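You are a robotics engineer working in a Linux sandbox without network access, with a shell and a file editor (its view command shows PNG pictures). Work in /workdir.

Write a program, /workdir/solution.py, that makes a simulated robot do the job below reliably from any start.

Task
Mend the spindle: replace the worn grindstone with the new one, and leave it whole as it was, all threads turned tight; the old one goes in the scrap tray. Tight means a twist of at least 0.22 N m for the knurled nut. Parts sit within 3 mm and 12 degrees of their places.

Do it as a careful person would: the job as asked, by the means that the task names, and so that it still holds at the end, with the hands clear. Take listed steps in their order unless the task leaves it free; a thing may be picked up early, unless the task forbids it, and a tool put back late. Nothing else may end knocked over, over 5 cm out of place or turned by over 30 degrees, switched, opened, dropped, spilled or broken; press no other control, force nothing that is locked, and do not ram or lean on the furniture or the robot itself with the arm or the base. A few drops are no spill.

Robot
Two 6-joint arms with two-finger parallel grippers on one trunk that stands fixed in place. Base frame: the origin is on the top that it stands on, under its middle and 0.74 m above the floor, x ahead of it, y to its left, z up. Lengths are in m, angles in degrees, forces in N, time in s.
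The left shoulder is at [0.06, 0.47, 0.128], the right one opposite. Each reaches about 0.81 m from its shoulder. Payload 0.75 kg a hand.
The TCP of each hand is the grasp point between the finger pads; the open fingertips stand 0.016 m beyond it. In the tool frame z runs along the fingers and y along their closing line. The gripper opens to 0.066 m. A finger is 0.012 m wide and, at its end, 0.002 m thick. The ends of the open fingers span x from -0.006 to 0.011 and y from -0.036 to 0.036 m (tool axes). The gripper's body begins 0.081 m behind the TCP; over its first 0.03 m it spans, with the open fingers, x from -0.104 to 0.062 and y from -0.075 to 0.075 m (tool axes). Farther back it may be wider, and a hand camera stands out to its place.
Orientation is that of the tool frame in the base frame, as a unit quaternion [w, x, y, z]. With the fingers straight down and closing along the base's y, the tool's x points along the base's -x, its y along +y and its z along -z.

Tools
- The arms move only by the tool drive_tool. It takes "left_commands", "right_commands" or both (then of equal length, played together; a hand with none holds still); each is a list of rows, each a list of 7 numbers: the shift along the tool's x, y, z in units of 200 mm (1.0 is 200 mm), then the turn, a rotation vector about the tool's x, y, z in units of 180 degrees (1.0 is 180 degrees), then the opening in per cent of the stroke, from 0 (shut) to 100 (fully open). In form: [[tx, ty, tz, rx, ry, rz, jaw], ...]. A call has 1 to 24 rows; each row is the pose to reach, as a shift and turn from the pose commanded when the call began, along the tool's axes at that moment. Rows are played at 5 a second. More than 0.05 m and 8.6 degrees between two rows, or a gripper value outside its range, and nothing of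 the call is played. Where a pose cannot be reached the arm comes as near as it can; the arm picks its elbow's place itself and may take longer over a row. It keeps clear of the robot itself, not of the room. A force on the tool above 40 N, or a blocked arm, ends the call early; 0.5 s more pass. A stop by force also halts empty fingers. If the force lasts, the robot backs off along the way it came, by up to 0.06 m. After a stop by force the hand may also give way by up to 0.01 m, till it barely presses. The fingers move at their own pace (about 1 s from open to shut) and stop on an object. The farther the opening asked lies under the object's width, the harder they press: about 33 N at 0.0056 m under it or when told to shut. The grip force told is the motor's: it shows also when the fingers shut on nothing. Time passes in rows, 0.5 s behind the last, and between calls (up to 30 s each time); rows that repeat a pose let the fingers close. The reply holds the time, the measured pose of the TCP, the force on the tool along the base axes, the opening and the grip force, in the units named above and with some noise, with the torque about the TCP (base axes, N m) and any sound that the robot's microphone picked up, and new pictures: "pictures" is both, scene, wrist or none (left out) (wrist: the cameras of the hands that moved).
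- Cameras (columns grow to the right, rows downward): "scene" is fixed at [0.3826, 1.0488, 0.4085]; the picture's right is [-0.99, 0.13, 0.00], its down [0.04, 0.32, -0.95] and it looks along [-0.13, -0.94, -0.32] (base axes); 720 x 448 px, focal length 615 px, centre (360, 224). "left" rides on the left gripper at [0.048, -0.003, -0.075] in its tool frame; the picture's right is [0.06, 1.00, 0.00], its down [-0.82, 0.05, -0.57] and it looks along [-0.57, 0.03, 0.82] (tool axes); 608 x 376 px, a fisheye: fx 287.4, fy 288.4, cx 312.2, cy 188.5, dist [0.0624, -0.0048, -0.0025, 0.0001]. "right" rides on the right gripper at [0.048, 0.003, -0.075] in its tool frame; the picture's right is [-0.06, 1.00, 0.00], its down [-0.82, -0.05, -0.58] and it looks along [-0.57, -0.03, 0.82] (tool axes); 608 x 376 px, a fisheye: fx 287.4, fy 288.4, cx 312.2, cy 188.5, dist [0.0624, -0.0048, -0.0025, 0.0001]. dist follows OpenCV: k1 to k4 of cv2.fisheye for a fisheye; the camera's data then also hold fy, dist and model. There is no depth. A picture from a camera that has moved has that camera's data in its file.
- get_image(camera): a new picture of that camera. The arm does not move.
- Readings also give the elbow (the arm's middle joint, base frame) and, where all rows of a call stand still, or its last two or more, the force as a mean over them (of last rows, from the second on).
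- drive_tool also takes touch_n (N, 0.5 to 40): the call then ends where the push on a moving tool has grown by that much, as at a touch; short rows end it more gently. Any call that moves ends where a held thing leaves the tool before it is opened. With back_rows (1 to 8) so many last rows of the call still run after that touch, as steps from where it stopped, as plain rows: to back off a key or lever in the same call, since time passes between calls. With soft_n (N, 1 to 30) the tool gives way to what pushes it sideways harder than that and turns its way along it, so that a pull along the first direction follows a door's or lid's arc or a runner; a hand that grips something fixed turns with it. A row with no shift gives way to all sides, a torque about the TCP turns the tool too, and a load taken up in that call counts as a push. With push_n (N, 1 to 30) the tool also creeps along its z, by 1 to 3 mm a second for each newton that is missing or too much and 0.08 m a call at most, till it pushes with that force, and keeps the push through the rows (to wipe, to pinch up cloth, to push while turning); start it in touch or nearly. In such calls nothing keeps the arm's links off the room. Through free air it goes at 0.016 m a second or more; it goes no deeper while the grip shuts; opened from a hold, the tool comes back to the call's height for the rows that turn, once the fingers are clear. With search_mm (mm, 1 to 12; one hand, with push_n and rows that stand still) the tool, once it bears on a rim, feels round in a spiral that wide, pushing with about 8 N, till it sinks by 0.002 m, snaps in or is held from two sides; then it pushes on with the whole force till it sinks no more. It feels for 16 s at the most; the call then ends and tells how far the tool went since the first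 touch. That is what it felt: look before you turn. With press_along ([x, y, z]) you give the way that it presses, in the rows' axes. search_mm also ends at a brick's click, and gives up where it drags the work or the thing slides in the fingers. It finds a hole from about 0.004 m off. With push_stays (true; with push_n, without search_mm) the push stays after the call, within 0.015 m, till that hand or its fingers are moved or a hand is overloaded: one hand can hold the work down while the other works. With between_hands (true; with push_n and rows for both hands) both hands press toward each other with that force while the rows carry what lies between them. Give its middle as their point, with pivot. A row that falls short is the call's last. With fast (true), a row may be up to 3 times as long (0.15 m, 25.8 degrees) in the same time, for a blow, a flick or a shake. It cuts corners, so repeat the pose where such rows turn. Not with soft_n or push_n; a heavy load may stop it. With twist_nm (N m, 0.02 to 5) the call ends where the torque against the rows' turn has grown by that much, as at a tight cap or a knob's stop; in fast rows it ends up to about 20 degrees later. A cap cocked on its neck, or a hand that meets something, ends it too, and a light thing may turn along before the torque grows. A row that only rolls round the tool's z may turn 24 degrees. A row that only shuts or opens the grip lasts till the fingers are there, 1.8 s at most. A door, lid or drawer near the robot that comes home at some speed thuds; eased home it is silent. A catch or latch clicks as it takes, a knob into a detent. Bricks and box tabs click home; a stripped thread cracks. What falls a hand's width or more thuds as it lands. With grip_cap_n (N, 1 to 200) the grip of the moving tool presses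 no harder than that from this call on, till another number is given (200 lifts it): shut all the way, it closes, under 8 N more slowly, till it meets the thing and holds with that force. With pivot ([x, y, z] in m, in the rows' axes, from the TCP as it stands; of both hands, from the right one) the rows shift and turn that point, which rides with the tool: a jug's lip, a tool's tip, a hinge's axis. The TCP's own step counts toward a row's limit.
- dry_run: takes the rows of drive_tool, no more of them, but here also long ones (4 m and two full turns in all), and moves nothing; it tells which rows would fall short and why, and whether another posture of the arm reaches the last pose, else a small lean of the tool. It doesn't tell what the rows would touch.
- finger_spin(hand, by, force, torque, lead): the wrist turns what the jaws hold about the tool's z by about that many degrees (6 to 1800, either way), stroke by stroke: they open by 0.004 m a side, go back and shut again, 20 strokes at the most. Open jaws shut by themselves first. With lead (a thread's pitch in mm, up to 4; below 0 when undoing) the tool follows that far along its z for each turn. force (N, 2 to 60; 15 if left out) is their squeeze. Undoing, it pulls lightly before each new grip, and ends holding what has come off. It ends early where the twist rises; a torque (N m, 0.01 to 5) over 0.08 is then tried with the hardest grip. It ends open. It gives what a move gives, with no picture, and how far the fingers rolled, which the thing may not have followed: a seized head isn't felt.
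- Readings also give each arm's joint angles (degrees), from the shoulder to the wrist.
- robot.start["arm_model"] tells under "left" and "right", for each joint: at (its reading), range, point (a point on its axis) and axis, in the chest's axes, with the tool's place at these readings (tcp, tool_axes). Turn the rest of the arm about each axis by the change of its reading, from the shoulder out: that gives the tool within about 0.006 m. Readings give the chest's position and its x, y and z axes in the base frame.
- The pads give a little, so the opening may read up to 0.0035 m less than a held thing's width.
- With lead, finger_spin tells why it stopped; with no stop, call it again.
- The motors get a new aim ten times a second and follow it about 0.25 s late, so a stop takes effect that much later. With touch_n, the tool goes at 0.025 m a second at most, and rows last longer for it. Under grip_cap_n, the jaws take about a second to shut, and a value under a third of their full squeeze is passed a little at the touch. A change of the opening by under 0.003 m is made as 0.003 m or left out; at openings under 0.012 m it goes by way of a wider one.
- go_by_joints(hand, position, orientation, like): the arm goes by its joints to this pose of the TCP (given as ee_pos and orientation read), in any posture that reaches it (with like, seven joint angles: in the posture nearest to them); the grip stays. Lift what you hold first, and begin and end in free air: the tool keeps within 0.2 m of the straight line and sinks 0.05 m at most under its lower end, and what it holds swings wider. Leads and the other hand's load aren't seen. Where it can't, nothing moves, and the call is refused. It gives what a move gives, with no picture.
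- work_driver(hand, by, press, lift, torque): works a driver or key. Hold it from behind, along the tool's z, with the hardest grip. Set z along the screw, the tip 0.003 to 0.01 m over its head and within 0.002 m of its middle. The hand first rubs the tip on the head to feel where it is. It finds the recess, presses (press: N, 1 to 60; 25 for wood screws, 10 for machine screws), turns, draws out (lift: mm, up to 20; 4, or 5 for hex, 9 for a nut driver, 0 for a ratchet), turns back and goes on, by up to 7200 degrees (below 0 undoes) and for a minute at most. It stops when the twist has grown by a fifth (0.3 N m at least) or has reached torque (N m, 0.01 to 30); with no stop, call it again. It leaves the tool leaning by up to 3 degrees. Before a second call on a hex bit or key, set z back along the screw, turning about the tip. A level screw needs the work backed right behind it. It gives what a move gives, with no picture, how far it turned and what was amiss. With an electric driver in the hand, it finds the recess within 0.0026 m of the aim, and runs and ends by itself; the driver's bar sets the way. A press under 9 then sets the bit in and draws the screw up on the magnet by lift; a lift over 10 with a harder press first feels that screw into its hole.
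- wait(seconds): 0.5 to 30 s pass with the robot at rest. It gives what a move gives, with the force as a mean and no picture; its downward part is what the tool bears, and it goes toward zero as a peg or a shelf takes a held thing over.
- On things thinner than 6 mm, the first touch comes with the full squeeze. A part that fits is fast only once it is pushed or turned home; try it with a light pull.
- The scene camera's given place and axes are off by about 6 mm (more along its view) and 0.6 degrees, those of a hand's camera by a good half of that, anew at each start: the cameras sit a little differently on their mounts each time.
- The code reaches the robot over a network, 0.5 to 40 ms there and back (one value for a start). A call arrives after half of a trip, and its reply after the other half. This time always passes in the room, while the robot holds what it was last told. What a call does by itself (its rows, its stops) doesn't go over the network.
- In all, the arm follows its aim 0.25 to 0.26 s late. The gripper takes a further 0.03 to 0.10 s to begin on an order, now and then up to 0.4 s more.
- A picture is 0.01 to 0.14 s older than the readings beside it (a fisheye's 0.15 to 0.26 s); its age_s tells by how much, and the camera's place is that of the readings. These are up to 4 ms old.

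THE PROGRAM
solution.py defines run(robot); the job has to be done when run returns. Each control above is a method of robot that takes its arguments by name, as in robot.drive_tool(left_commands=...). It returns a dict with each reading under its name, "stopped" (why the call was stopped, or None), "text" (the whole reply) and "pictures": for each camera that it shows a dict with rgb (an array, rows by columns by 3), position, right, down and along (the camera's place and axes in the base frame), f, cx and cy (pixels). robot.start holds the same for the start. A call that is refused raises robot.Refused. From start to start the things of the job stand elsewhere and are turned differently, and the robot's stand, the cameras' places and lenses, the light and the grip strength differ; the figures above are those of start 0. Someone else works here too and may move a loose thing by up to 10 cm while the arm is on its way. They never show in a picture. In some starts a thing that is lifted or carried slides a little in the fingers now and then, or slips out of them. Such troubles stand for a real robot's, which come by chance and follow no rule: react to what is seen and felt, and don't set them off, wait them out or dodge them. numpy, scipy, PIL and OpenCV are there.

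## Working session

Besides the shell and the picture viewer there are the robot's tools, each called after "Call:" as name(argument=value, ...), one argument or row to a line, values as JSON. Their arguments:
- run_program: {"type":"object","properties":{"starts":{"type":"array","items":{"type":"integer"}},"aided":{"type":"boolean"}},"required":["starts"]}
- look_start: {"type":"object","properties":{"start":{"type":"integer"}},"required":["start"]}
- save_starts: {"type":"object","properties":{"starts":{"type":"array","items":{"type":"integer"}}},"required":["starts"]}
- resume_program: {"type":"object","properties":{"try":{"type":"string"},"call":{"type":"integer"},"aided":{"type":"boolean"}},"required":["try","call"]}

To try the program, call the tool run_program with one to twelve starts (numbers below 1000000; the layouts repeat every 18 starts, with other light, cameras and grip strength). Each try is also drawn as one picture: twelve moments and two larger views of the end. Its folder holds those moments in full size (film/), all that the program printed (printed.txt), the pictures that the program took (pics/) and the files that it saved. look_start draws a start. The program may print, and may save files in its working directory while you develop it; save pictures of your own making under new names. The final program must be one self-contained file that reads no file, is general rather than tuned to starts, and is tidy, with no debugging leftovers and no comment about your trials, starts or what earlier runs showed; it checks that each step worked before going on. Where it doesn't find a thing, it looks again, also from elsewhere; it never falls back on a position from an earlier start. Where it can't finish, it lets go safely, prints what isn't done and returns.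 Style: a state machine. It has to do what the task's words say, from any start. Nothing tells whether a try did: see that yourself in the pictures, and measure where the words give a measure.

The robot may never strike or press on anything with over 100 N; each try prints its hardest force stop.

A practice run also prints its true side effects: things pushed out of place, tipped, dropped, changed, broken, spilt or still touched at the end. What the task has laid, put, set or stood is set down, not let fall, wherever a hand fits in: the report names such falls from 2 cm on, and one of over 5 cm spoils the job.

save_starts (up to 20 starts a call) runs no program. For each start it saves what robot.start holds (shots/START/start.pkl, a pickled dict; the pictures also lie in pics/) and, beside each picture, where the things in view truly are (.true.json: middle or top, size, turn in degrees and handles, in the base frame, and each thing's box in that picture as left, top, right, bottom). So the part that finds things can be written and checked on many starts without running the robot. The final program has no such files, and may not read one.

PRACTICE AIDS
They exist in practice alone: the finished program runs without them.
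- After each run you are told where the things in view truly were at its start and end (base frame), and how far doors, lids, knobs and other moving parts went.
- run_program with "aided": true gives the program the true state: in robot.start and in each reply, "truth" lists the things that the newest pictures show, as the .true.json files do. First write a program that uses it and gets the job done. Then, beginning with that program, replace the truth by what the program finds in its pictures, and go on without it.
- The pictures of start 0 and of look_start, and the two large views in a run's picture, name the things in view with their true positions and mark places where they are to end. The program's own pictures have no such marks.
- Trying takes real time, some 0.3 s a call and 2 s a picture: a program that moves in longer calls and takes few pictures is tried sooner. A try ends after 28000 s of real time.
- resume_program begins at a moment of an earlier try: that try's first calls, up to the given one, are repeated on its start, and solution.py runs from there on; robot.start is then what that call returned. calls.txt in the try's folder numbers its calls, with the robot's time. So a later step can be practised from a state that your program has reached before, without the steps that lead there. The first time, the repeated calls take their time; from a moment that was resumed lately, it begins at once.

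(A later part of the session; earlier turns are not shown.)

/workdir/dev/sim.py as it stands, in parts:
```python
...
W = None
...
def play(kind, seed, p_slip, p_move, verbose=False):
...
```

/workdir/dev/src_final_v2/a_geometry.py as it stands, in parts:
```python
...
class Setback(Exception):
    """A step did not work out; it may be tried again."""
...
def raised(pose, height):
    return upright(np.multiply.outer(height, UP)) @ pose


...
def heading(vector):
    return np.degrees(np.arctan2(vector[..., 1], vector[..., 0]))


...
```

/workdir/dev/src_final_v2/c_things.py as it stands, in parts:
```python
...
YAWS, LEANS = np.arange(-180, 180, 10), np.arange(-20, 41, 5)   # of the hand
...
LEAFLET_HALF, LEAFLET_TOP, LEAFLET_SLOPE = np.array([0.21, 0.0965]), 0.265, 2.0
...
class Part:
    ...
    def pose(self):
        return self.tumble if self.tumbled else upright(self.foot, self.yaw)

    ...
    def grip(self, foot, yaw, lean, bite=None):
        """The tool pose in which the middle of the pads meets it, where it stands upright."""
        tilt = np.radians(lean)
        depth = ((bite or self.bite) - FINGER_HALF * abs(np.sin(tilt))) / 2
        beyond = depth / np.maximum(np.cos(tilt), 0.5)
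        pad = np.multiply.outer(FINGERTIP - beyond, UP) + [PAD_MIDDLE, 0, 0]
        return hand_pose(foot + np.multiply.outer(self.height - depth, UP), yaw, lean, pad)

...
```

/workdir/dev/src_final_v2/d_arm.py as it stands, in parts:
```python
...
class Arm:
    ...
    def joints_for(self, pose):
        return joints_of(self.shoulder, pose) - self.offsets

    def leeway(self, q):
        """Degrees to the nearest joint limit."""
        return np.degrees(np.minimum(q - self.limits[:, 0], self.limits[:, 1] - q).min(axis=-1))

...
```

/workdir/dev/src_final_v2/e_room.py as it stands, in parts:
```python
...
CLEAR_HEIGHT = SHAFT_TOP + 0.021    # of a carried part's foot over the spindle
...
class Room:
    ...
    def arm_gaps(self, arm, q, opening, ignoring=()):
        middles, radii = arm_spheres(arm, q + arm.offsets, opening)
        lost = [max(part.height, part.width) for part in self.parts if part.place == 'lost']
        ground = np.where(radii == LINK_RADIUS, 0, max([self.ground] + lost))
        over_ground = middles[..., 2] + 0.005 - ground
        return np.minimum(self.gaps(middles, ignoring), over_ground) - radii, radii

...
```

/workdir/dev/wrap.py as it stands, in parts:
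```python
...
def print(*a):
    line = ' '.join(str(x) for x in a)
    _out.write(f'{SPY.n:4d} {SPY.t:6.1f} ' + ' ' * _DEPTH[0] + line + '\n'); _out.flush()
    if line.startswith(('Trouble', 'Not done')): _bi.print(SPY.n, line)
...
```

```bash
cd /workdir; cat dev/src/e_room.py; (cd dev; OMP_NUM_THREADS=1 timeout 560 python3 sim.py logged 36 110 0.08 0.3 > /tmp/simC.txt 2>&1 &)
```

```text
# --------------------------------------------------------------------------------------- room

LINK_RADIUS = 0.035
STOREY = 0.01                       # the step in which heights of ways are tried
BERTH = 0.028                       # the gap that is kept on the way
CLEAR_HEIGHT = SHAFT_TOP + 0.021    # of a carried part's foot over the spindle


@dataclass
class Block:
    """An obstacle: an upright box with rounded corners, or a wedge with its ridge along x."""
    pose: np.ndarray
    radius: float
    top: float
    half: tuple = (0, 0)
    ridge: float = None         # where the wedge is highest, along y

    def gap(self, x, y, z):
        (cos, sin, _), (x0, y0, z0) = self.pose[:3, 0].tolist(), self.pose[:3, 3].tolist()
        x, y, z = x - x0, y - y0, z - z0
        wide, deep = x, y
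        if any(self.half):
            x, y = cos * x + sin * y, cos * y - sin * x
            wide, deep = np.maximum(abs(x) - self.half[0], 0), np.maximum(abs(y) - self.half[1], 0)
        gap = np.maximum(np.sqrt(wide * wide + deep * deep) - self.radius, z - self.top)
        for side in (-1, 1) if self.ridge else ():
            run, rise = self.half[1] - side * self.ridge, self.top
            beyond = (side * rise * (y - self.ridge) + run * (z - rise)) / np.hypot(run, rise)
            gap = np.maximum(gap, beyond - self.radius)
        return gap

    def hull(self, margin):
        rings = [circle(self.radius + margin, z, 12, corner)[:, :3]
                 for corner in CORNERS * self.half for z in (0, min(self.top, 0.2))]
        return apply(self.pose, np.vstack(rings))


def part_blocks(part):
    if not part.tumbled:
        return [Block(part.pose, radius, top) for radius, _, top in part.tiers]
    level = upright(part.middle * [1, 1, 0], heading(part.tumble[:3, 2]))
    points = apply(inverse(level) @ part.tumble, part.hull())
    return [Block(level, 0, points[:, 2].max(), abs(points[:, :2]).max(axis=0))]


def hand_spheres(opening):
    """Middles (in the tool frame) and radii of spheres that cover the hand, the wrist last."""
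    fingers = [(PAD_MIDDLE, side * (opening / 2 + out), z, radius) for side in (-1, 1)
               for out, z, radius in ((0.002, 0.01, 0.006), (0.007, -0.008, 0.01),
                                      (0.012, -0.03, 0.017), (0.018, -0.06, 0.026))]
    body = [(x, y, -0.101, 0.022) for x in (-0.085, -0.02, 0.045) for y in (-0.056, 0, 0.056)]
    back = [(x, y, -0.15, 0.04) for x in (-0.065, 0.035) for y in (-0.035, 0.035)]
    hand = np.array(fingers + body + back + [(0.06, 0, -0.085, 0.028), (0, 0, -WRIST_TO_TCP, 0.05)])
    return hand[:, :3], hand[:, 3]


def arm_spheres(arm, q, opening):
    """Middles and radii of spheres that cover the hand and the arm."""
    middles, radii = hand_spheres(opening)
    middles = apply(pose_of(arm.shoulder, q), middles)
    wrist, elbow = middles[..., -1:, :], elbow_of(arm.shoulder, q)[..., None, :]
    links = (elbow + np.c_[[0, 0.25, 0.5, 0.75]] * (wrist - elbow),
             elbow + np.c_[[0.2, 0.4]] * (arm.shoulder - elbow))
    return np.concatenate([middles, *links], axis=-2), np.r_[radii, [LINK_RADIUS] * 6]


def releases(part, hold):
    """Poses over the origin in which a part that is held askew can be let go, and their costs.

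    It is to fall on its foot from there, or else to rest on its rim or head for another grip."""
    leans = wrapped(lean_of(inverse(hold)) + np.arange(0, 360, 2.5))
    leans = leans[abs(leans) < 84]
    poses = hand_pose(np.zeros(3), 0, leans) @ hold
    poses = part.grounded(upright(-poses[:, :3, 3] - part.height / 2 * poses[:, :3, 2]) @ poses)
    middles, radii = hand_spheres(part.opening)
    spare = (apply(poses @ inverse(hold), middles)[..., 2] - radii)[:, radii > 0.02].min(axis=1)
    tilt = tilt_of(poses)
    costs = np.where(tilt < part.topple, 3 * (tilt / part.topple) ** 2, np.inf)
    for rest, cost in ((90, 6), (180, 25)) if part.flat else ():
        costs = np.minimum(costs, cost + ((tilt - rest) / 4) ** 2)
    return poses, np.where(spare > 0.004, costs + (leans / 45) ** 2, np.inf)


class Room:
    """What is known to stand on the table, and how the arms keep clear of it.

    Till the leaflet's place is known, all below the height `ground` counts as taken."""

    def __init__(self, arms, parts):
        self.arms, self.parts = arms, parts
        self.spindle = self.tray = self.leaflet = None
        self.spots = np.zeros((0, 3))       # on bare table
        self.ground = min(LEAFLET_TOP - 0.01, *(arm.height() - 0.025 for arm in arms))
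        self.stand = [Block(np.eye(4), 0.05, 1.0)]      # the trunk and the arms' bases
        for arm in arms:
            base = upright(arm.shoulder * [1, 1, 0])
            self.stand += [Block(base, 0.1, 0.02), Block(base, 0.075, 0.18)]

    def stack(self):
        return [part for part in self.parts if part.place == 'spindle']

    def seat(self, part):
        return self.spindle[:3, 3] + part.seat * UP

    def place_leaflet(self, pose):
        ridge, self.ground = LEAFLET_TOP / LEAFLET_SLOPE - LEAFLET_HALF[1], 0
        if pose is not None:
            self.leaflet = Block(pose, 0, LEAFLET_TOP, LEAFLET_HALF, ridge)

    def blocks(self, ignoring=()):
        blocks = list(self.stand)
        if self.spindle is not None:
            blocks += [Block(self.spindle, 0, PLATE_TOP - 0.003, PLATE_HALF),
                       Block(self.spindle, COLUMN_RADIUS, COLUMN_TOP),
                       Block(self.spindle, 0.008, SHAFT_TOP),
                       Block(self.spindle @ upright([*REST_MIDDLE, 0]), 0, REST_TOP, REST_HALF)]
        if self.tray is not None and 'tray' not in ignoring:
            blocks.append(Block(self.tray, 0, TRAY_RIM, TRAY_HALF))
        if self.leaflet is not None:
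            blocks.append(self.leaflet)
        for part in self.parts:
            if part.place not in ('hand', 'lost') and part not in ignoring:
                blocks += part_blocks(part)
        return blocks

    def gaps(self, points, ignoring=()):
        x, y, z = np.moveaxis(points, -1, 0).astype(np.float32, order='C')
        return np.min([block.gap(x, y, z) for block in self.blocks(ignoring)], axis=0)

    def arm_gaps(self, arm, q, opening, ignoring=()):
        middles, radii = arm_spheres(arm, q + arm.offsets, opening)
        lost = [max(part.height, part.width) for part in self.parts if part.place == 'lost']
        ground = np.where(radii == LINK_RADIUS, 0, max([self.ground] + lost))
        over_ground = middles[..., 2] + 0.005 - ground
        return np.minimum(self.gaps(middles, ignoring), over_ground) - radii, radii

    def cost(self, arm, poses, opening=FULL_OPENING, ignoring=()):
        """How awkward tool poses are; infinite where the arm cannot take them."""
        q = arm.joints_for(poses)
        leeway, cost = arm.leeway(q), np.full(poses.shape[:-2], np.inf)
        within = leeway > 1.4
        gaps, radii = self.arm_gaps(arm, q[within], opening, ignoring)
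        cramped = (np.maximum(1 - gaps / np.minimum(2 * radii, 0.04), 0) ** 2).sum(axis=-1)
        cost[within] = np.where(gaps.min(axis=-1) > 0, cramped, np.inf)
        return cost + np.maximum(1 - leeway / 6, 0) ** 2 + 0.3 * (q[..., 5] / np.pi) ** 2

    def beneath(self, part, foot):
        """A part, and the things that the fingers have to come near to hold it at a place."""
        things = [part]
        if distance(foot, self.spindle[:3, 3]) < 0.02:
            things += self.stack()
        if distance(foot, self.tray[:3, 3]) < TRAY_HALF[1]:
            things.append('tray')
        return things

    def handling_cost(self, arm, part, poses, foot):
        """The cost of holding a part that stands at `foot`, and of lifting it from there."""
        ignoring, lean = self.beneath(part, foot), lean_of(poses)
        return ((lean / np.where(lean < 0, 12, 22)) ** 2
                + self.cost(arm, poses, part.opening, ignoring)
                + self.cost(arm, raised(poses, CLEAR_HEIGHT - foot[2]), part.width, ignoring))

    def rise(self, part, grips):
        """How far grips have to rise till a part is clear, also where it swings down in them."""
        if not part.tumbled:
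            return CLEAR_HEIGHT - part.foot[2] if part.place == 'spindle' else 0.03
        level = CLEAR_HEIGHT if distance(part.middle, self.spindle[:3, 3]) < 0.04 else 0.04
        return np.maximum(level + max(part.height, 2 * part.radius) - grips[..., 2, 3], 0.03)

    def righting_cost(self, arm, part, grips, opening):
        """The cost of grips on a part that has tumbled, and of standing it up afterward."""
        ignoring = self.beneath(part, part.middle)
        later = [releases(part, inverse(grip) @ part.pose)[1].min() for grip in grips[:, 0]]
        sloping, lean = np.degrees(np.arcsin(grips[..., 2, 1])), lean_of(grips)
        lifted = self.cost(arm, raised(grips, self.rise(part, grips)), part.width, ignoring)
        return (np.c_[later] + (sloping / 10) ** 2 + np.where(lean < 43, (lean / 45) ** 2, np.inf)
                + self.cost(arm, grips, opening, ignoring) + 4 * (opening < FULL_OPENING)
                + self.cost(arm, part.approach(grips), FULL_OPENING, ignoring)
                + np.minimum(lifted, 30))

    def clearance(self, arm, q):
        """The least gap that the arm and its load keep, for each set of joint angles."""
        gap = self.arm_gaps(arm, q, arm.read('width'))[0].min(axis=-1)
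        if arm.load:
            points = apply(pose_of(arm.shoulder, q + arm.offsets) @ arm.hold, arm.load.hull())
            gap = np.minimum(gap, np.minimum(self.gaps(points), points[..., 2]).min(axis=-1))
        return gap

    def kept_low(self, arm, across, first, last):
        """A way across, sunk as far as there is room, from `first` to `last` storeys below it."""
        drops = STOREY * np.arange(max(first, last) + 1)
        q = arm.joints_for(raised(pose_of(arm.shoulder, across + arm.offsets), -drops[:, None]))
        free = (self.clearance(arm, q[1:]) > BERTH) & (arm.leeway(q[1:]) > 1)
        depth = np.r_[first, np.cumprod(free, axis=0).sum(axis=0)[1:-1], last]
        levels = np.r_[first, np.minimum(depth[:-1], depth[1:]), last]
        return np.vstack([q[np.linspace(a, b, abs(b - a) + 1, dtype=int), k]
                          for k, (a, b) in enumerate(zip(levels, levels[1:]))])

    def travel(self, arm, pose):
        """Take an arm up as far as needed, across, and down to a pose.  A load is kept low.

        Where the arm cannot rise enough at the ends, the shoulder arches the way across."""
        columns, routes, enough = [], [], 0.018 if arm.load else BERTH
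        for end in (arm.pose(), pose):
            q = arm.joints_for(raised(end, np.arange(0, 0.4, STOREY)))
            leeway = arm.leeway(q)
            columns.append((end[2, 3], q[np.cumsum(leeway < min(0.8, leeway[0] - 0.1)) == 0]))
        for arch, level in product((0, 0.2, 0.45), np.arange(0, 0.42, STOREY)):
            up, down = (q[:1 + max(0, round((level - z) / STOREY))] for z, q in columns)
            across = np.linspace(up[-1], down[-1], 40)
            across[:, 1] -= arch * np.sin(np.linspace(0, np.pi, 40))
            gap = self.clearance(arm, across).min()
            routes.append((min(gap, enough) - 0.02 * (level + arch), gap, up, across, down))
            if gap > enough:
                break
        _, gap, up, across, down = max(routes, key=lambda route: route[0])
        if gap < 0.004:
            raise Setback(f'the {arm.side} arm finds no free way')
        if arm.load:
            arm.follow(self.kept_low(arm, across, len(up) - 1, len(down) - 1), pace=0.022, rest=2)
            return
        if len(up) > 1:
            arm.follow(up[1:], pace=0.02)
        arm.follow(np.r_[across[1:], down[::-1]], rest=2)
```

```bash
cd /workdir/dev; cat > t_s118.py <<'E'
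import sim
from sim import *
import lib
old = lib.cheapest
def ch(c):
    if not np.isfinite(c).any():
        print('  no pose in', [f.name for f in traceback.extract_stack()[-5:-1]])
    return old(c)
lib.cheapest = ch
r = play(sys.argv[1], int(sys.argv[2]), float(sys.argv[3]), float(sys.argv[4]), True)
job = sim.W.job
for p in job.parts: print(p.name, p.place, np.round(p.foot, 3), 'true', np.round(sim.W.true[p].foot, 3), p.relays)
print(np.round(job.room.tray[:3,3],3), r['events'], r['hits'])
E
OMP_NUM_THREADS=1 python3 t_s118.py known 118 0 0.1
```

```text
  no pose in ['put_on', 'bring', 'take', 'choose_grip']
Trouble while trying to fit the new stone: no pose within reach is clear of the things around
  no pose in ['put_on', 'bring', 'take', 'choose_grip']
Trouble while trying to fit the new stone: no pose within reach is clear of the things around
  no pose in ['put_on', 'bring', 'take', 'choose_grip']
Trouble while trying to fit the new stone: no pose within reach is clear of the things around
  no pose in ['put_on', 'bring', 'take', 'choose_grip']
Trouble while trying to fit the new stone: no pose within reach is clear of the things around
  no pose in ['put_on', 'bring', 'take', 'choose_grip']
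Trouble while trying to fit the new stone: no pose within reach is clear of the things around
  no pose in ['put_on', 'bring', 'take', 'choose_grip']
Trouble while trying to fit the new stone: no pose within reach is clear of the things around
Not done: fit the new stone; fit the flange; start the nut on its thread; run the nut down; tighten the nut; fit the guard; check that all is in place
worn stone tray [0.382 0.326 0.005] true [0.382 0.325 0.004] 0
flange table [0.28 0.38 0.  ] true [0.28 0.38 0.  ] 0
nut table [0.3  0.22 0.  ] true [0.3  0.22 0.  ] 0
guard table [ 0.12  0.28 -0.  ] true [0.12 0.28 0.  ] 0
new stone lost [ 0.106 -0.058  0.   ] true [ 0.106 -0.058  0.   ] 0
[0.382 0.325 0.   ] [] []
```

```bash
cd /workdir/dev; cat >> t_s118.py <<'E'
job.new.place='table'
room, part = job.room, job.new
print('leaflet', np.round(room.leaflet.pose[:3,3],3), heading(room.leaflet.pose[:3,0]), LEAFLET_HALF, LEAFLET_TOP, LEANS)
for arm in job.arms:
    grips = part.grip(part.foot, YAWS, np.c_[LEANS])
    q = arm.joints_for(grips); lee = arm.leeway(q)
    g1 = room.arm_gaps(arm, q, part.opening, [part])[0]
    q2 = arm.joints_for(raised(grips, CLEAR_HEIGHT)); lee2 = arm.leeway(q2)
    g2 = room.arm_gaps(arm, q2, part.width, [part])[0]
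    g = np.where((lee>1.4)&(lee2>1.4), np.minimum(g1.min(-1), g2.min(-1)), -1)
    i = np.unravel_index(np.argmax(g), g.shape); print(arm.side, LEANS[i[0]], YAWS[i[1]], g[i], g1[i].min(), g1[i].argmin(), g2[i].min(), g2[i].argmin())
E
OMP_NUM_THREADS=1 python3 t_s118.py known 118 0 0.1 | tail -3; sed -n 1,140p src/c_things.py
```

```text
leaflet [ 0.322 -0.027  0.   ] -128.09417483834744 [0.21   0.0965] 0.265 [-20 -15 -10  -5   0   5  10  15  20  25  30  35  40]
left 30 40 -0.016719883352558442 -0.016719883352558442 8 0.011243577927351 16
right -20 170 -0.011526320147576905 -0.011526320147576905 16 -0.0006207564175128924 8


# ------------------------------------------------------------------- the things and their looks

FINGERTIP = 0.016               # beyond the TCP
PAD_MIDDLE = 0.0025             # along the tool's x
FINGER_HALF = 0.005
FULL_OPENING = 0.066
YAWS, LEANS = np.arange(-180, 180, 10), np.arange(-20, 41, 5)   # of the hand
STANDING = 10                   # up to this tilt a part counts as upright
CORNERS = np.array([[-1, -1], [1, -1], [1, 1], [-1, 1]])
PLATE_HALF, PLATE_TOP = np.array([0.0788, 0.0636]), 0.012
SCREW_PLACE = np.array([0.0664, 0.0513])
REST_MIDDLE, REST_HALF, REST_TOP = np.array([0, -0.0465]), np.array([0.0132, 0.0115]), 0.063
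COLUMN_RADIUS, COLUMN_TOP = 0.027, 0.061    # the stone lies on it
SHAFT_RADIUS, SHAFT_TOP = 0.006, 0.1115
GUARD_GAP = 59                  # half the angle of its open side
TRAY_HALF, TRAY_RIM, TRAY_FLOOR = np.array([0.065, 0.055]), 0.022, 0.004
LEAFLET_HALF, LEAFLET_TOP, LEAFLET_SLOPE = np.array([0.21, 0.0965]), 0.265, 2.0


@dataclass(eq=False)
class Part:
    """A round part of the spindle.  Its own frame has the origin in the middle of its foot."""
    name: str
    tiers: tuple                # radius, bottom and top of its cylinders, from the foot up
    rings: tuple                # radius and height of the circles that show from above,
    steps: tuple                # of those that show only on the near side,
    under: tuple                # and of those that show from other sides
    colour: tuple               # colour of its top, and the radius and height at which it shows
    surfaces: tuple             # what tells its tiers from the table however it lies
    bite: float                 # how far the fingertips go below its top
    opening: float              # of the fingers, before they shut on it
    seat: float                 # height of its foot on the spindle
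    tilts: tuple                # at which it may come to rest after a fall
    topple: float = 50.0        # from a smaller tilt it falls back on its foot
    faintest: float = 0.22      # the least score of its rings in a photo
    place: str = 'spindle'      # or 'table', 'hand', 'tray', 'lost'
    foot: np.ndarray = field(default_factory=lambda: np.zeros(3))
    yaw: float = 0.0            # the guard is open toward its -y
    tumble: np.ndarray = None   # its whole pose, where it does not stand upright
    home: np.ndarray = None     # the pose in which it, or the worn stone, sat on the spindle
    stance: np.ndarray = None   # and the pose of the hand that held it there
    relays: int = 0             # how often it was set down for a new grip
    tried: tuple = ()           # the grips with which taking it has failed

    @property
    def radius(self):
        return max(self.tiers)[0]

    @property
    def height(self):
        return self.tiers[-1][2]

    @property
    def width(self):
        return 2 * self.tiers[-1][0]

    @property
    def tight_opening(self):
        """The least opening with which the fingers go round it however it lies."""
        return min((2 * self.radius if self.flat else self.width) + 0.012, FULL_OPENING)

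    @property
    def flat(self):
        return self.height < self.radius

    @property
    def tumbled(self):
        return self.tumble is not None

    @property
    def pose(self):
        return self.tumble if self.tumbled else upright(self.foot, self.yaw)

    @property
    def middle(self):
        return apply(self.pose, [self.height / 2 * UP])[0]

    @property
    def relay_cost(self):
        """What it costs to set it down for a new grip, against the awkwardness of poses."""
        return 8.0 * (1 + 2 * self.relays)

    def put(self, pose):
        """Note the pose in which it has been found or left."""
        self.foot, self.yaw = pose[:3, 3], heading(pose[:3, 0])
        self.tumble = pose if tilt_of(pose) > STANDING else None

    def outline(self, circles=()):
        circles += self.rings + self.steps
        return np.vstack([circle(radius, z, 16 + int(1500 * radius)) for radius, z in circles])

    def edges(self, eye):
        """All of its outline that shows from a point of its own frame."""
        edges = [self.outline(self.under)]
        for radius, bottom, top in self.tiers:
            cosine = radius / distance(eye, [0, 0])
            for side in (-1, 1) if cosine < 0.7 else ():
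                angle = np.radians(heading(eye)) + side * np.arccos(cosine)
                x, y = radius * np.cos(angle), radius * np.sin(angle)
                edges.append(segment([x, y, bottom], [x, y, top], int((top - bottom) / 0.003) + 1))
        return unhidden(np.vstack(edges), eye, self.tiers)

    def hull(self):
        """Points on the rims of its cylinders."""
        return np.vstack([circle(r, z, 16)[:, :3] for r, *ends in self.tiers for z in ends])

    def grounded(self, poses):
        """Poses raised or lowered till it touches the table."""
        return raised(poses, -apply(poses, self.hull())[..., 2].min(axis=-1))

    def rests(self, point, tilt, step):
        """Poses in which it rests at a tilt over a point, for headings `step` degrees apart."""
        poses = tipped(np.zeros(3), np.arange(0, 360, step if tilt % 180 else 360), tilt)
        return upright(point) @ self.grounded(poses @ upright(-self.height / 2 * UP))

    def grip(self, foot, yaw, lean, bite=None):
        """The tool pose in which the middle of the pads meets it, where it stands upright."""
        tilt = np.radians(lean)
        depth = ((bite or self.bite) - FINGER_HALF * abs(np.sin(tilt))) / 2
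        beyond = depth / np.maximum(np.cos(tilt), 0.5)
        pad = np.multiply.outer(FINGERTIP - beyond, UP) + [PAD_MIDDLE, 0, 0]
        return hand_pose(foot + np.multiply.outer(self.height - depth, UP), yaw, lean, pad)

    def over(self, grip):
        """The tool pose from which the fingers come straight down to a grip."""
        return raised(grip, 0.025 if self.tumbled else self.bite + 0.006)

    def approach(self, grip):
        """The tool pose from which it is first seen on the way to a grip."""
        if self.tumbled:
            return self.over(grip) @ upright(-0.04 * UP)
        return raised(self.over(grip), 0.04)

    def tumbled_grips(self):
        """Tool poses for taking it by its higher end, indexed [lean, yaw]."""
        leans = np.c_[span(90 if self.flat else 80, 5)]
        if tilt_of(self.pose) < 105:
            return self.pose @ self.grip(np.zeros(3), YAWS, leans)
```

```bash
cd /workdir/dev; (OMP_NUM_THREADS=1 timeout 400 python3 sim.py logged 200 260 0.03 0.5 > /tmp/simD.txt 2>&1 &); sleep 400; grep -c '^ok' /tmp/simC.txt /tmp/simD.txt; grep -v '^ok.*hits \[\]$' /tmp/simC.txt /tmp/simD.txt -h | cut -c1-200
```

```text
/tmp/simC.txt:42
/tmp/simD.txt:45
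FAIL logged 66 sp [0.251 0.182]@-134 new [0.12 0.07] leaf [0.45 0.06] calls 229 10s events 5 hits []
      nut fell back on the spindle
      new stone nudged to [0.153 0.099]
      new stone nudged to [0.067 0.109]
      new stone nudged to [0.074 0.149]
      guard dropped tilt 80 at [0.215 0.427]
    5x Trouble while trying to fit the guard: no pose within reach is clear of the things around
    1x Not done: fit the guard; check that all is in place
FAIL logged 70 sp [0.251 0.181]@-135 new [0.07 0.08] leaf [0.45 0.08] calls 118 7s events 6 hits []
      guard dropped tilt 80 at [0.186 0.312]
      new stone nudged to [0.12  0.084]
      new stone nudged to [0.111 0.002]
      new stone dropped tilt 0 at [0.107 0.022]
      new stone nudged to [ 0.155 -0.044]
      new stone nudged to [ 0.14  -0.112]
    5x Trouble while trying to fit the new stone: the left arm finds no free way
    1x Not done: fit the new stone; fit the flange; start the nut on its thread; run the nut down; tighten the nut; fit the guard; check that all is in place
FAIL logged 71 sp [ 0.254 -0.103]@136 new [0.07 0.1 ] leaf [ 0.19 -0.29] calls 263 27s events 10 hits []
      guard fell back on the spindle
      worn stone dropped tilt 90 at [ 0.554 -0.24 ]
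      guard nudged to [ 0.409 -0.174]
      guard nudged to [ 0.433 -0.115]
      guard nudged to [ 0.453 -0.072]
      guard nudged to [ 0.481 -0.133]
      guard nudged to [ 0.408 -0.147]
      guard nudged to [ 0.396 -0.063]
      guard nudged to [ 0.36  -0.026]
      guard nudged to [0.35  0.038]
    1x Trouble while trying to put the worn stone in the scrap tray: the worn stone keeps getting away
    4x Trouble while trying to put the worn stone in the scrap tray: no pose within reach is clear of the things around
    1x Not done: put the worn stone in the scrap tray; fit the new stone; fit the flange; start the nut on its thread; run the nut down; tighten the nut; fit the guard; check that all is in place
FAIL logged 77 sp [0.242 0.179]@-134 new [0.11 0.08] leaf [ 0.46 -0.03] calls 233 15s events 7 hits []
      nut dropped tilt 0 at [0.31  0.088]
      new stone dropped tilt 0 at [0.1   0.107]
      new stone nudged to [0.044 0.101]
      flange nudged to [0.399 0.181]
      guard nudged to [0.154 0.268]
      guard dropped tilt 90 at [0.237 0.322]
      guard dropped tilt 90 at [0.123 0.262]
    4x Trouble while trying to fit the guard: no pose within reach is clear of the things around
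    1x Not done: fit the guard; check that all is in place
      nut nudged to [0.467 0.256]
      nut nudged to [0.407 0.289]
      nut nudged to [0.471 0.239]
      nut nudged to [0.523 0.218]
      nut nudged to [0.467 0.18 ]
      nut nudged to [0.413 0.141]
      nut nudged to [0.338 0.124]
      guard nudged to [0.212 0.408]
    1x Trouble while trying to start the nut on its thread: the nut keeps getting away
ok logged 205 sp [0.253 0.18 ]@-135 new [0.12 0.03] leaf [0.39 0.01] calls 195 5s events 9 hits [('FLANGE_ON', 'travel', -9)]
      new stone nudged to [0.156 0.05 ]
      flange nudged to [0.525 0.327]
      flange nudged to [0.543 0.253]
      flange nudged to [0.543 0.311]
      flange nudged to [0.499 0.297]
      flange nudged to [0.541 0.288]
      flange nudged to [0.511 0.249]
      flange nudged to [0.509 0.292]
      guard nudged to [0.21  0.402]
    1x Trouble while trying to fit the flange: the flange keeps getting away
FAIL logged 209 sp [0.174 0.108]@-135 new [ 0.02 -0.11] leaf [0.42 0.02] calls 160 32s events 3 hits []
      worn stone dropped tilt 0 at [0.243 0.109]
      worn stone nudged to [0.323 0.137]
      new stone nudged to [ 0.125 -0.134]
    6x Trouble while trying to fit the new stone: there is no place to set the new stone down
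    1x Not done: fit the new stone; fit the flange; start the nut on its thread; run the nut down; tighten the nut; fit the guard; check that all is in place
      flange nudged to [0.035 0.312]
      flange nudged to [0.263 0.48 ]
      flange nudged to [0.33  0.521]
      flange nudged to [0.303 0.575]
      nut nudged to [0.421 0.258]
      nut nudged to [0.389 0.307]
      nut nudged to [0.433 0.259]
      nut nudged to [0.366 0.262]
      nut nudged to [0.346 0.316]
      nut nudged to [0.387 0.277]
      guard nudged to [0.282 0.439]
      guard nudged to [0.355 0.467]
    1x Trouble while trying to start the nut on its thread: the nut keeps getting away
      guard fell back on the spindle
      new stone nudged to [0.299 0.097]
      guard nudged to [0.269 0.338]
      guard nudged to [0.217 0.397]
      guard nudged to [0.233 0.353]
      guard nudged to [0.223 0.401]
      guard nudged to [0.244 0.342]
      guard dropped tilt 90 at [0.4   0.232]
      guard nudged to [0.314 0.248]
    1x Trouble while trying to fit the guard: the guard keeps getting away
FAIL logged 219 sp [0.15  0.001]@89 new [0.19 0.28] leaf [-0.2  0.1] calls 107 4s events 1 hits []
      nut dropped tilt 180 at [ 0.089 -0.001]
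    5x Trouble while trying to unscrew the nut: the left arm finds no free way
    1x Not done: unscrew the nut; take off the flange; put the worn stone in the scrap tray; fit the new stone; fit the flange; start the nut on its thread; run the nut down; tighten the nut; fit the 
      new stone nudged to [0.182 0.366]
      flange nudged to [0.314 0.332]
      guard nudged to [0.37  0.183]
      guard nudged to [0.3   0.145]
      guard nudged to [0.366 0.129]
      guard nudged to [0.296 0.175]
      guard nudged to [0.309 0.257]
      guard nudged to [0.266 0.299]
    1x Trouble while trying to fit the guard: the guard keeps getting away
FAIL logged 227 sp [0.174 0.108]@-135 new [ 0.02 -0.11] leaf [0.42 0.02] calls 116 23s events 1 hits []
      new stone nudged to [ 0.121 -0.18 ]
    6x Trouble while trying to fit the new stone: there is no place to set the new stone down
    1x Not done: fit the new stone; fit the flange; start the nut on its thread; run the nut down; tighten the nut; fit the guard; check that all is in place
      worn stone nudged to [ 0.412 -0.021]
      worn stone nudged to [0.337 0.04 ]
      worn stone nudged to [ 0.344 -0.031]
      worn stone nudged to [ 0.304 -0.105]
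      worn stone nudged to [ 0.292 -0.167]
      nut nudged to [ 0.297 -0.013]
    1x Trouble while trying to put the worn stone in the scrap tray: the worn stone keeps getting away
      new stone nudged to [0.095 0.168]
      flange nudged to [0.549 0.216]
      flange nudged to [0.549 0.291]
      flange nudged to [0.491 0.229]
      flange nudged to [0.521 0.313]
      flange nudged to [0.53  0.233]
      flange nudged to [0.491 0.267]
    1x Trouble while trying to fit the flange: the flange keeps getting away
FAIL logged 245 sp [0.174 0.108]@-135 new [ 0.02 -0.11] leaf [0.42 0.02] calls 109 4s events 2 hits []
      new stone nudged to [ 0.054 -0.2  ]
      new stone dropped tilt 90 at [ 0.044 -0.189]
    5x Trouble while trying to fit the new stone: no pose within reach is clear of the things around
    1x Not done: fit the new stone; fit the flange; start the nut on its thread; run the nut down; tighten the nut; fit the guard; check that all is in place
      new stone nudged to [0.189 0.195]
      new stone nudged to [0.232 0.221]
      new stone nudged to [0.162 0.233]
      new stone nudged to [0.155 0.142]
      new stone nudged to [0.13  0.205]
      new stone nudged to [0.118 0.129]
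      new stone nudged to [0.09  0.062]
      new stone nudged to [0.093 0.156]
      new stone nudged to [0.323 0.151]
    1x Trouble while trying to fit the new stone: the new stone keeps getting away
```

```bash
cd /workdir/dev; cat > t_sim2.py <<'E'
import sim
from sim import *
import lib
_S = Setback.__init__
seen=set()
def init(self, *a):
    _S(self, *a)
    st = tuple(f.name for f in traceback.extract_stack()[-7:-1])
    if st not in seen:
        seen.add(st); print('  setback in', st, [ (a.side, np.round(a.pose()[:3,3],3)) for a in sim.W.job.arms])
Setback.__init__ = init
r = play(sys.argv[1], int(sys.argv[2]), float(sys.argv[3]), float(sys.argv[4]), True)
job = sim.W.job; room = job.room
for p in job.parts: print(p.name, p.place, np.round(p.foot, 3), 'true', np.round(sim.W.true[p].foot, 3), p.relays)
print('tray', np.round(job.room.tray[:3,3],3), r['events'], r['hits'])
if len(sys.argv) > 5:
    import matplotlib; matplotlib.use('Agg'); import matplotlib.pyplot as plt
E
for a in "209 0.03 0.5" "227 0.03 0.5"; do OMP_NUM_THREADS=1 python3 t_sim2.py logged $a | uniq | cut -c1-250 & done; wait; for a in "70 0.08 0.3" "219 0.03 0.5"; do OMP_NUM_THREADS=1 python3 t_sim2.py logged $a | uniq | cut -c1-250; done
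```

```text
  setback in ('run', 'new_in', 'put_on', 'bring', 'park', 'choose_spot') [('left', array([0.3  , 0.42 , 0.325])), ('right', array([ 0.124, -0.181,  0.053]))]
Trouble while trying to fit the new stone: there is no place to set the new stone down
Not done: fit the new stone; fit the flange; start the nut on its thread; run the nut down; tighten the nut; fit the guard; check that all is in place
worn stone tray [0.382 0.335 0.004] true [0.382 0.335 0.004] 0
flange table [0.38 0.2  0.  ] true [0.38 0.2  0.  ] 0
nut table [0.28 0.2  0.  ] true [0.28 0.2  0.  ] 0
guard table [0.12 0.28 0.  ] true [0.12 0.28 0.  ] 0
new stone table [ 0.18 -0.2  -0.  ] true [ 0.18 -0.2   0.  ] 7
tray [0.383 0.336 0.   ] ['new stone nudged to [ 0.121 -0.18 ]'] []
  setback in ('worn_out', 'bring', 'take', 'move', 'follow', 'drive') [('left', array([0.178, 0.107, 0.144])), ('right', array([ 0.298, -0.42 ,  0.33 ]))]
Trouble while trying to put the worn stone in the scrap tray: the left arm did not get there: the held thing left the tool
  setback in ('run', 'new_in', 'put_on', 'bring', 'park', 'choose_spot') [('left', array([0.3  , 0.42 , 0.325])), ('right', array([ 0.128, -0.137,  0.053]))]
Trouble while trying to fit the new stone: there is no place to set the new stone down
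Not done: fit the new stone; fit the flange; start the nut on its thread; run the nut down; tighten the nut; fit the guard; check that all is in place
worn stone tray [0.383 0.336 0.004] true [0.383 0.335 0.004] 0
flange table [0.38 0.2  0.  ] true [0.38 0.2  0.  ] 0
nut table [0.28 0.2  0.  ] true [0.28 0.2  0.  ] 0
guard table [0.12 0.28 0.  ] true [0.12 0.28 0.  ] 0
new stone table [ 0.16 -0.18  0.  ] true [ 0.16 -0.18  0.  ] 8
tray [0.383 0.336 0.   ] ['worn stone dropped tilt 0 at [0.243 0.109]', 'worn stone nudged to [0.323 0.137]', 'new stone nudged to [ 0.125 -0.134]'] []
  setback in ('park', 'hover', 'go', 'travel', 'follow', 'drive') [('left', array([0.246, 0.292, 0.201])), ('right', array([ 0.301, -0.419,  0.326]))]
Trouble while trying to take off the guard: the left arm did not get there: the held thing left the tool
  setback in ('bring', 'take', 'take_hold', 'take_hold', 'go', 'travel') [('left', array([0.124, 0.084, 0.087])), ('right', array([ 0.301, -0.419,  0.326]))]
Trouble while trying to fit the new stone: the left arm finds no free way
  setback in ('put_on', 'bring', 'take', 'move', 'follow', 'drive') [('left', array([0.3  , 0.42 , 0.325])), ('right', array([ 0.116, -0.002,  0.043]))]
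Trouble while trying to fit the new stone: the right arm did not get there: the held thing left the tool
Trouble while trying to fit the new stone: the left arm finds no free way
Not done: fit the new stone; fit the flange; start the nut on its thread; run the nut down; tighten the nut; fit the guard; check that all is in place
worn stone tray [0.46  0.4   0.003] true [0.459 0.4   0.004] 0
flange table [0.38 0.26 0.  ] true [0.38 0.26 0.  ] 0
nut table [0.2  0.04 0.  ] true [0.2  0.04 0.  ] 0
guard table [0.24  0.36  0.001] true [0.24 0.36 0.  ] 0
new stone table [0.107 0.022 0.   ] true [ 0.14  -0.112  0.   ] 0
tray [0.459 0.4   0.   ] ['guard dropped tilt 80 at [0.186 0.312]', 'new stone nudged to [0.12  0.084]', 'new stone nudged to [0.111 0.002]', 'new stone dropped tilt 0 at [0.107 0.022]', 'new stone nudged to [ 0.155 -0.044]', 'new stone nudged to [ 0
  setback in ('run', 'nut_off', 'unscrew', 'move', 'follow', 'drive') [('left', array([0.152, 0.006, 0.156])), ('right', array([ 0.299, -0.422,  0.324]))]
Trouble while trying to unscrew the nut: the left arm did not get there: the held thing left the tool
  setback in ('seek_lost', 'seek', 'examine', 'look_at', 'go', 'travel') [('left', array([0.109, 0.109, 0.238])), ('right', array([ 0.299, -0.422,  0.324]))]
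Trouble while trying to unscrew the nut: the left arm finds no free way
Not done: unscrew the nut; take off the flange; put the worn stone in the scrap tray; fit the new stone; fit the flange; start the nut on its thread; run the nut down; tighten the nut; fit the guard; check that all is in place
worn stone spindle [0.15  0.001 0.061] true [0.15  0.001 0.061] 0
flange spindle [0.15  0.001 0.086] true [0.15  0.001 0.086] 0
nut lost [0.15  0.001 0.11 ] true [ 0.089 -0.001  0.026] 0
guard table [0.32 0.06 0.  ] true [0.32 0.06 0.  ] 0
new stone table [0.187 0.276 0.   ] true [0.187 0.276 0.   ] 0
tray [ 0.151 -0.302  0.   ] ['nut dropped tilt 180 at [ 0.089 -0.001]'] []
```

```bash
cd /workdir/dev; cat src/d_arm.py; sed -n 60,157p src/a_geometry.py
```

```text
# ---------------------------------------------------------------------------------------- arm

ROW_TURN = 8.0                  # the most that a plain row may turn
SWING_INWARD = 76.7             # farther toward the middle, the arm would meet the trunk
ELBOW_RANGE = (12, 140)         # short of the stretched arm, and of the hand meeting the shoulder
SNUG = 0.15                     # N m: more twist than friction alone gives
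PLAY = np.radians([0.3, 0.7, 0.75, 0.25, 0.4, 0.15])    # lost motion where a joint reverses


class Arm:
    """One arm.  Its poses are true ones: the readings corrected by the learnt joint offsets."""

    def __init__(self, robot, side):
        self.robot, self.side, self.reading = robot, side, robot.start
        self.sign = 1 if side == 'left' else -1
        model = robot.start['arm_model'][side]
        self.shoulder = np.add(robot.start['chest position'], model['point'][1])
        self.limits = np.radians(np.delete(model['range'], 2, axis=0))
        self.limits[0] = np.sort(self.sign * np.radians([-SWING_INWARD, 100]))
        self.limits[2] = ELBOW_BEND + np.radians(ELBOW_RANGE)
        self.rest_pose = hand_pose([0.3, 0.42 * self.sign, 0.325], 0, 0)
        self.given_mount = inverse(self.read_pose()) @ camera_pose(robot.start['pictures'][side])
        self.mount = self.given_mount
        self.tint = camera_tint(robot.start['pictures'][side])
        self.offsets = np.zeros(6)
        self.aim = self.read_joints()
        self.slack = np.zeros(6)    # where each joint's aim stands within its play
        self.opening = FULL_OPENING
        self.load = None            # the part in the hand
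        self.hold = np.eye(4)       # and its pose in the tool frame

    def read(self, name):
        return self.reading[f'{self.side}_{name}']

    def read_pose(self):
        w, x, y, z = self.read('orientation')
        return frame(Rotation.from_quat([x, y, z, w]).as_matrix(), np.array(self.read('ee_pos')))

    def read_joints(self):
        return joints_of(self.shoulder, self.read_pose())

    def pose(self):
        return pose_of(self.shoulder, self.read_joints() + self.offsets)

    def height(self):
        return self.pose()[2, 3]

    def load_pose(self):
        return self.pose() @ self.hold

    def joints_for(self, pose):
        return joints_of(self.shoulder, pose) - self.offsets

    def leeway(self, q):
        """Degrees to the nearest joint limit."""
        return np.degrees(np.minimum(q - self.limits[:, 0], self.limits[:, 1] - q).min(axis=-1))

    def drive(self, aims, **options):
        """Play a row for each set of joint aims.  Returns whether a twist or a hole ended it."""
        poses = pose_of(self.shoulder, np.asarray(aims))
        while len(poses):
            base = inverse(pose_of(self.shoulder, self.aim))
            steps = np.array([step_of(base @ pose) for pose in poses[:24]])
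            steps = steps[np.cumsum(np.linalg.norm(steps[:, :3], axis=1) > 2.8) == 0]
            rows = np.c_[steps[:, 3:] / 0.2, steps[:, :3] / np.pi,
                         np.full(len(steps), 100 * self.opening / FULL_OPENING)]
            options[f'{self.side}_commands'] = rows.tolist()
            self.reading = self.robot.drive_tool(**options)
            end, poses = poses[len(steps) - 1], poses[len(steps):]
            stop, miss = self.reading['stopped'], np.linalg.norm((self.read_pose() - end)[:3, 3])
            if not stop and 'out of reach' in self.reading['text'] and miss > 0.025:
                stop = 'out of reach'
            if stop:
                self.aim, self.slack = self.read_joints(), np.zeros(6)
                if 'torque grew' in stop or 'it sank' in stop:
                    return True
                raise Setback(f'the {self.side} arm did not get there: {stop}')
            self.aim = joints_of(self.shoulder, end)
        return False

    def follow(self, path, pace=0.035, turn=ROW_TURN, rest=0, **options):
        """Make the joints read as a path says, by `pace` metres and `turn` degrees a row.

        The aims lead by as much as the joints trail now, and take up the play at reversals."""
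        trail, corners = self.aim - self.slack - self.read_joints(), [self.aim]
        for q, change in zip(path, np.diff(np.vstack([self.read_joints(), path]), axis=0)):
            moves = abs(change) > np.radians(0.08)
            self.slack = np.where(moves, np.sign(change) * PLAY / 2, self.slack)
            corners.append(q + trail + self.slack)
        fine = np.linspace(corners[:-1], corners[1:], 12, axis=1).reshape(-1, 6)
        poses = pose_of(self.shoulder, fine)
        shifts = np.linalg.norm(np.diff(poses[:, :3, 3], axis=0), axis=1)
        turns = angle_between(poses[:-1], poses[1:])
        time = np.r_[0, np.cumsum(np.maximum(shifts / pace, turns / turn) + 1e-9)]
        moments = np.linspace(0, time[-1], int(np.ceil(time[-1])) + 1)[1:]
        rows = np.array([np.interp(moments, time, joint) for joint in fine.T]).T
        if turn > ROW_TURN:
            options['fast'] = True
        return self.drive(np.r_[rows, np.tile(rows[-1], (rest, 1))], **options)

    def move(self, rise, degrees=0.0, axis=np.zeros(3), **options):
        """Raise the tool, and turn it about the vertical through the point `axis`."""
        count = int(max(abs(rise) / 0.01, abs(degrees) / 8)) + 1
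        share = np.arange(1, count + 1) / count
        change = upright(axis + np.outer(share, rise * UP), share * degrees) @ upright(-axis)
        path = self.joints_for(change @ self.pose())
        if self.leeway(path).min() < min(0, self.leeway(self.read_joints()) - 0.5):
            raise Setback(f'the {self.side} arm is at the end of its reach')
        return self.follow(path, **options)

    def steer(self, pose):
        """One step toward a pose nearby."""
        self.follow([0.2 * self.read_joints() + 0.8 * self.joints_for(pose)], pace=0.01)

    def settle(self, pose):
        """Come down to a pose from just above it, till the tool is well centred there."""
        for attempt in range(5):
            for height in (0.01, 0.004, -0.001):
                self.steer(raised(pose, height))
            if distance(self.pose()[:3, 3], pose[:3, 3]) < 0.0007 + 0.0002 * attempt:
                return

    def push(self):
        """The upward force on the tool."""
        return self.read('wrist_force')[2]

    def sink(self, pose, depth):
        """One step down, staying over a pose."""
        self.steer(raised(pose, self.height() - pose[2, 3] - depth))

    def lower(self, pose, push=5.0):
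        """Go on down to a pose in short steps.  Returns whether something holds the tool up.

        That shows as a rise of the force by about `push`, or by less if the step falls short."""
        forces = [1.5]
        for _ in range(60):
            height, aim = self.height(), self.aim
            step = min(height - pose[2, 3] + 0.0005, 0.005)
            if step < 0.0017:
                break
            self.sink(pose, step)
            share = np.clip((height - self.height()) / (0.8 * step), 0, 1)
            if self.push() - max(np.median(forces), 1) > push * (0.6 + share):
                self.drive([aim + share * (self.aim - aim)])
                return True
            forces.append(self.push())
        return False

    def feel_for_hole(self):
        """Rub the load round on what holds it up.  Returns whether it sank in."""
        height, down = self.height(), -self.read_pose()[2, :3]
        self.drive([self.aim] * 2, push_n=7, search_mm=3, press_along=down.tolist())
        return height - self.height() > 0.003

    def press(self, pose, force):
        """Press down at a pose and ease off again.  Returns whether a snap was heard."""
        aim, slack, snapped = self.aim, self.slack, False
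        for _ in range(25):
            self.sink(pose, 0.0025 if self.push() < force - 10 else 0.0017)
            snapped = 'snap' in str(self.reading.get('heard'))
            if snapped or self.push() > force:
                break
        self.drive([aim])
        self.slack = slack
        return snapped

    def drag(self, way):
        """Draw the load along the table in a light grip, so that it swivels over its rim."""
        shifts = np.outer([0, 0.028], way * [1, 1, 0]) - np.outer([0.007, 0.011], UP)
        self.follow(self.joints_for(upright(shifts) @ self.pose()), pace=0.005, grip_cap_n=10)
        self.drive([self.aim], grip_cap_n=200)

    def wring(self, torque):
        """Roll the wrist on till a torque is met or the fingers slip.  Returns the most it met."""
        roll, twists = np.radians([0, 0, 0, 0, 0, 1.2]), [0]
        while max(twists) < torque and len(twists) < 26 and np.sum(np.greater(twists, SNUG)) < 6:
            self.drive([self.aim + roll])
            twists.append(-np.dot(self.read('ft_torque'), self.read_pose()[:3, 2]))
        self.drive([self.aim - roll])
        return max(twists)

    def comes_up(self, pull):
        """Pull lightly at what the fingers grip, and ease off again if it stays."""
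        aim, slack, height = self.aim, self.slack, self.height()
        for _ in range(5):
            self.move(0.003)
            if self.height() - height > 0.0035:
                return True
            if -self.push() > pull:
                break
        self.drive([aim])
        self.slack = slack
        return False

    def set_fingers(self, opening):
        self.opening = opening
        self.drive([self.aim] * 2)

    def grips(self, part):
        return self.opening == 0 and any(-0.006 < self.read('width') - 2 * radius < 0.0025
                                         for radius, _, _ in part.tiers)

    def place_photo(self, photo):
        photo.pose = pose_of(self.shoulder, photo.joints + self.offsets) @ self.mount
        return photo

    def photo_of(self, picture):
        photo = Photo(picture, self.mount, self.tint)
        mask_fingers(photo, self.read('width'))
        photo.joints = joints_of(self.shoulder, camera_pose(picture) @ inverse(self.given_mount))
        return self.place_photo(photo)

    def picture(self):
        return self.robot.get_image(camera=self.side)['pictures'][self.side]

    def photo(self):
        return self.photo_of(self.picture())

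    def fit_mount(self, pictures):
        """Find how the camera sits on the hand from the outline of the open fingers."""
        brightest = np.max([picture['rgb'] for picture in pictures], axis=0)
        photo = Photo(dict(pictures[0], rgb=brightest), self.given_mount)
        fit = align(photo, finger_outline(), np.eye(4), spread(0.25, 0.003), 28, pieces=2)
        if fit.quality() < 0.7:
            raise Setback(f'the {self.side} camera does not show the fingertips')
        self.mount = inverse(fit.pose) @ self.given_mount


class Calibration:
    """Kalman filter for the arms' joint offsets and the spindle's pose, fed with its pictures."""

    def __init__(self, arms, guard):
        self.arms, self.guard = arms, guard
        self.state = np.zeros(15)
        self.cov = np.diag(np.r_[np.radians([0.8, 0.8, 1, 2, 2, 3.5] * 2), 0.04, 0.04, 0.2] ** 2)
        self.last_joints = {}

    def spindle(self, state=None):
        x, y, yaw = (self.state if state is None else state)[12:]
        return upright([x, y, 0], np.degrees(yaw))

    def learn(self, arm, photo, near):
        """Take in a photo that may show the guarded spindle near a point.  Returns if it did."""
        guesses = part_guesses(arm.place_photo(photo), self.guard, near, 0.09, 1)
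        if not guesses or guesses[0][0] < 0.15:
            return False
        guess = plate_guess(photo, guesses[0][1][:3, 3] * [1, 1, 0])
        if not self.last_joints:
            self.state[12:] = *guess[:2, 3], np.radians(heading(guess[:3, 0]))
        own = 6 * self.arms.index(arm) + np.arange(6)
        cov = self.cov.copy()
        moved = np.linalg.norm(photo.joints - self.last_joints.get(arm, photo.joints))
        cov[own, own] += np.radians(0.02 + 0.15 * moved) ** 2

        def seen(state):
            camera = pose_of(arm.shoulder, photo.joints + state[own]) @ arm.mount
            return inverse(camera) @ self.spindle(state)

        slope = np.array([step_of(inverse(seen(self.state)) @ seen(self.state + d)) / 1e-5
                          for d in 1e-5 * np.eye(15)]).T
        prior = slope @ cov @ slope.T + spread(0.05, 0.0002)
        pose = self.spindle()
        start = min((step_of(inverse(pose) @ guess @ upright(np.zeros(3), yaw))
                     for yaw in (0, 180)), key=np.linalg.norm)
        outline = spindle_outline(photo, pose @ nudge(start), self.guard)
        plate = outline[:, 2] < REST_TOP
        fit = align(photo, outline, pose, prior, 16, [plate.sum()], start)
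        if min(fit.quality(plate), fit.quality(~plate)) < 0.6 or fit.match.sum() < 80:
            return False
        gain = cov @ slope.T @ np.linalg.inv(prior)
        self.state = self.state + gain @ fit.step
        self.cov = cov - gain @ (prior - fit.cov) @ gain.T
        self.last_joints[arm] = photo.joints
        for k, each in enumerate(self.arms):
            each.offsets = self.state[6 * k:6 * k + 6]
        return True
    return np.degrees(np.arctan2(tool[..., 2, 0], -tool[..., 2, 2]))


def inverse(pose):
    return np.linalg.inv(pose)


def apply(pose, points):
    return points @ np.swapaxes(pose[..., :3, :3], -1, -2) + pose[..., None, :3, 3]


def raised(pose, height):
    return upright(np.multiply.outer(height, UP)) @ pose


def nudge(step):
    """The pose of a small step: a rotation vector, then a shift."""
    return frame(Rotation.from_rotvec(step[..., :3]).as_matrix(), step[..., 3:])


def step_of(pose):
    return np.r_[Rotation.from_matrix(pose[:3, :3]).as_rotvec(), pose[:3, 3]]


def spread(degrees, metres):
    """Covariance of a step, from its standard deviations."""
    return np.diag(np.r_[np.radians(degrees) * np.ones(3), metres * np.ones(3)] ** 2)


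def distance(a, b):
    """Distance on the table's plane."""
    a, b = np.asarray(a), np.asarray(b)
    return np.hypot(a[..., 0] - b[..., 0], a[..., 1] - b[..., 1])


def wrapped(degrees):
    return (degrees + 180) % 360 - 180


def grid(xs, ys, z=0.0):
    """Points of a level grid, indexed [y, x]."""
    x, y = np.meshgrid(xs, ys)
    return np.dstack([x, y, np.full(x.shape, z)])


def span(half, step):
    count = int(round(half / step))
    return np.arange(-count, count + 1) * step


def heading(vector):
    return np.degrees(np.arctan2(vector[..., 1], vector[..., 0]))


def angle_between(a, b):
    """Degrees by which the orientations of poses differ."""
    trace = (a[..., :3, :3] * b[..., :3, :3]).sum(axis=(-1, -2))
    return np.degrees(np.arccos(np.clip((trace - 1) / 2, -1, 1)))


def hand_pose(point, yaw, lean, at=np.zeros(3)):
    """Tool pose with the fingers down and the place `at` of the tool frame at `point`.

    The hand leans about its closing line, the wrist moving toward the heading `yaw`."""
    return tipped(point, yaw, np.add(lean, 180)) @ upright(-np.asarray(at))


# -------------------------------------------------------------------------------- kinematics

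UPPER_ARM, FOREARM, WRIST_TO_TCP = np.hypot(0.06, 0.3), 0.3, 0.2
ELBOW_BEND = np.arctan2(0.06, 0.3)


def elbow_of(shoulder, q):
    link = about(2, q[..., 0]) @ about(1, q[..., 1] + ELBOW_BEND)
    return shoulder + UPPER_ARM * link[..., 2]


def pose_of(shoulder, q):
    forearm = about(2, q[..., 0]) @ about(1, q[..., 1] + q[..., 2])
    tool = forearm @ about(2, q[..., 3]) @ about(1, q[..., 4]) @ about(2, q[..., 5])
    wrist = elbow_of(shoulder, q) + FOREARM * forearm[..., 2]
    return frame(tool, wrist + WRIST_TO_TCP * tool[..., 2])


def joints_of(shoulder, pose):
    """Elbow-up joint angles for tool poses; the arm is stretched where they are too far."""
    x, y, z = np.moveaxis(pose[..., :3, 3] - WRIST_TO_TCP * pose[..., :3, 2] - shoulder, -1, 0)
    cosine = (x * x + y * y + z * z - UPPER_ARM ** 2 - FOREARM ** 2) / (2 * UPPER_ARM * FOREARM)
    elbow = np.arccos(np.clip(cosine, -1, 1))
    swing = np.arctan2(y, x)
    tip = np.arctan2(np.hypot(x, y), z) - np.arctan2(FOREARM * np.sin(elbow),
                                                     UPPER_ARM + FOREARM * np.cos(elbow))
    w = np.swapaxes(about(2, swing) @ about(1, tip + elbow), -1, -2) @ pose[..., :3, :3]
    return np.stack([swing, tip - ELBOW_BEND, elbow + ELBOW_BEND,
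                     np.arctan2(w[..., 1, 2], w[..., 0, 2]),
                     np.arccos(np.clip(w[..., 2, 2], -1, 1)),
                     np.arctan2(w[..., 2, 1], -w[..., 2, 0])], axis=-1)
```

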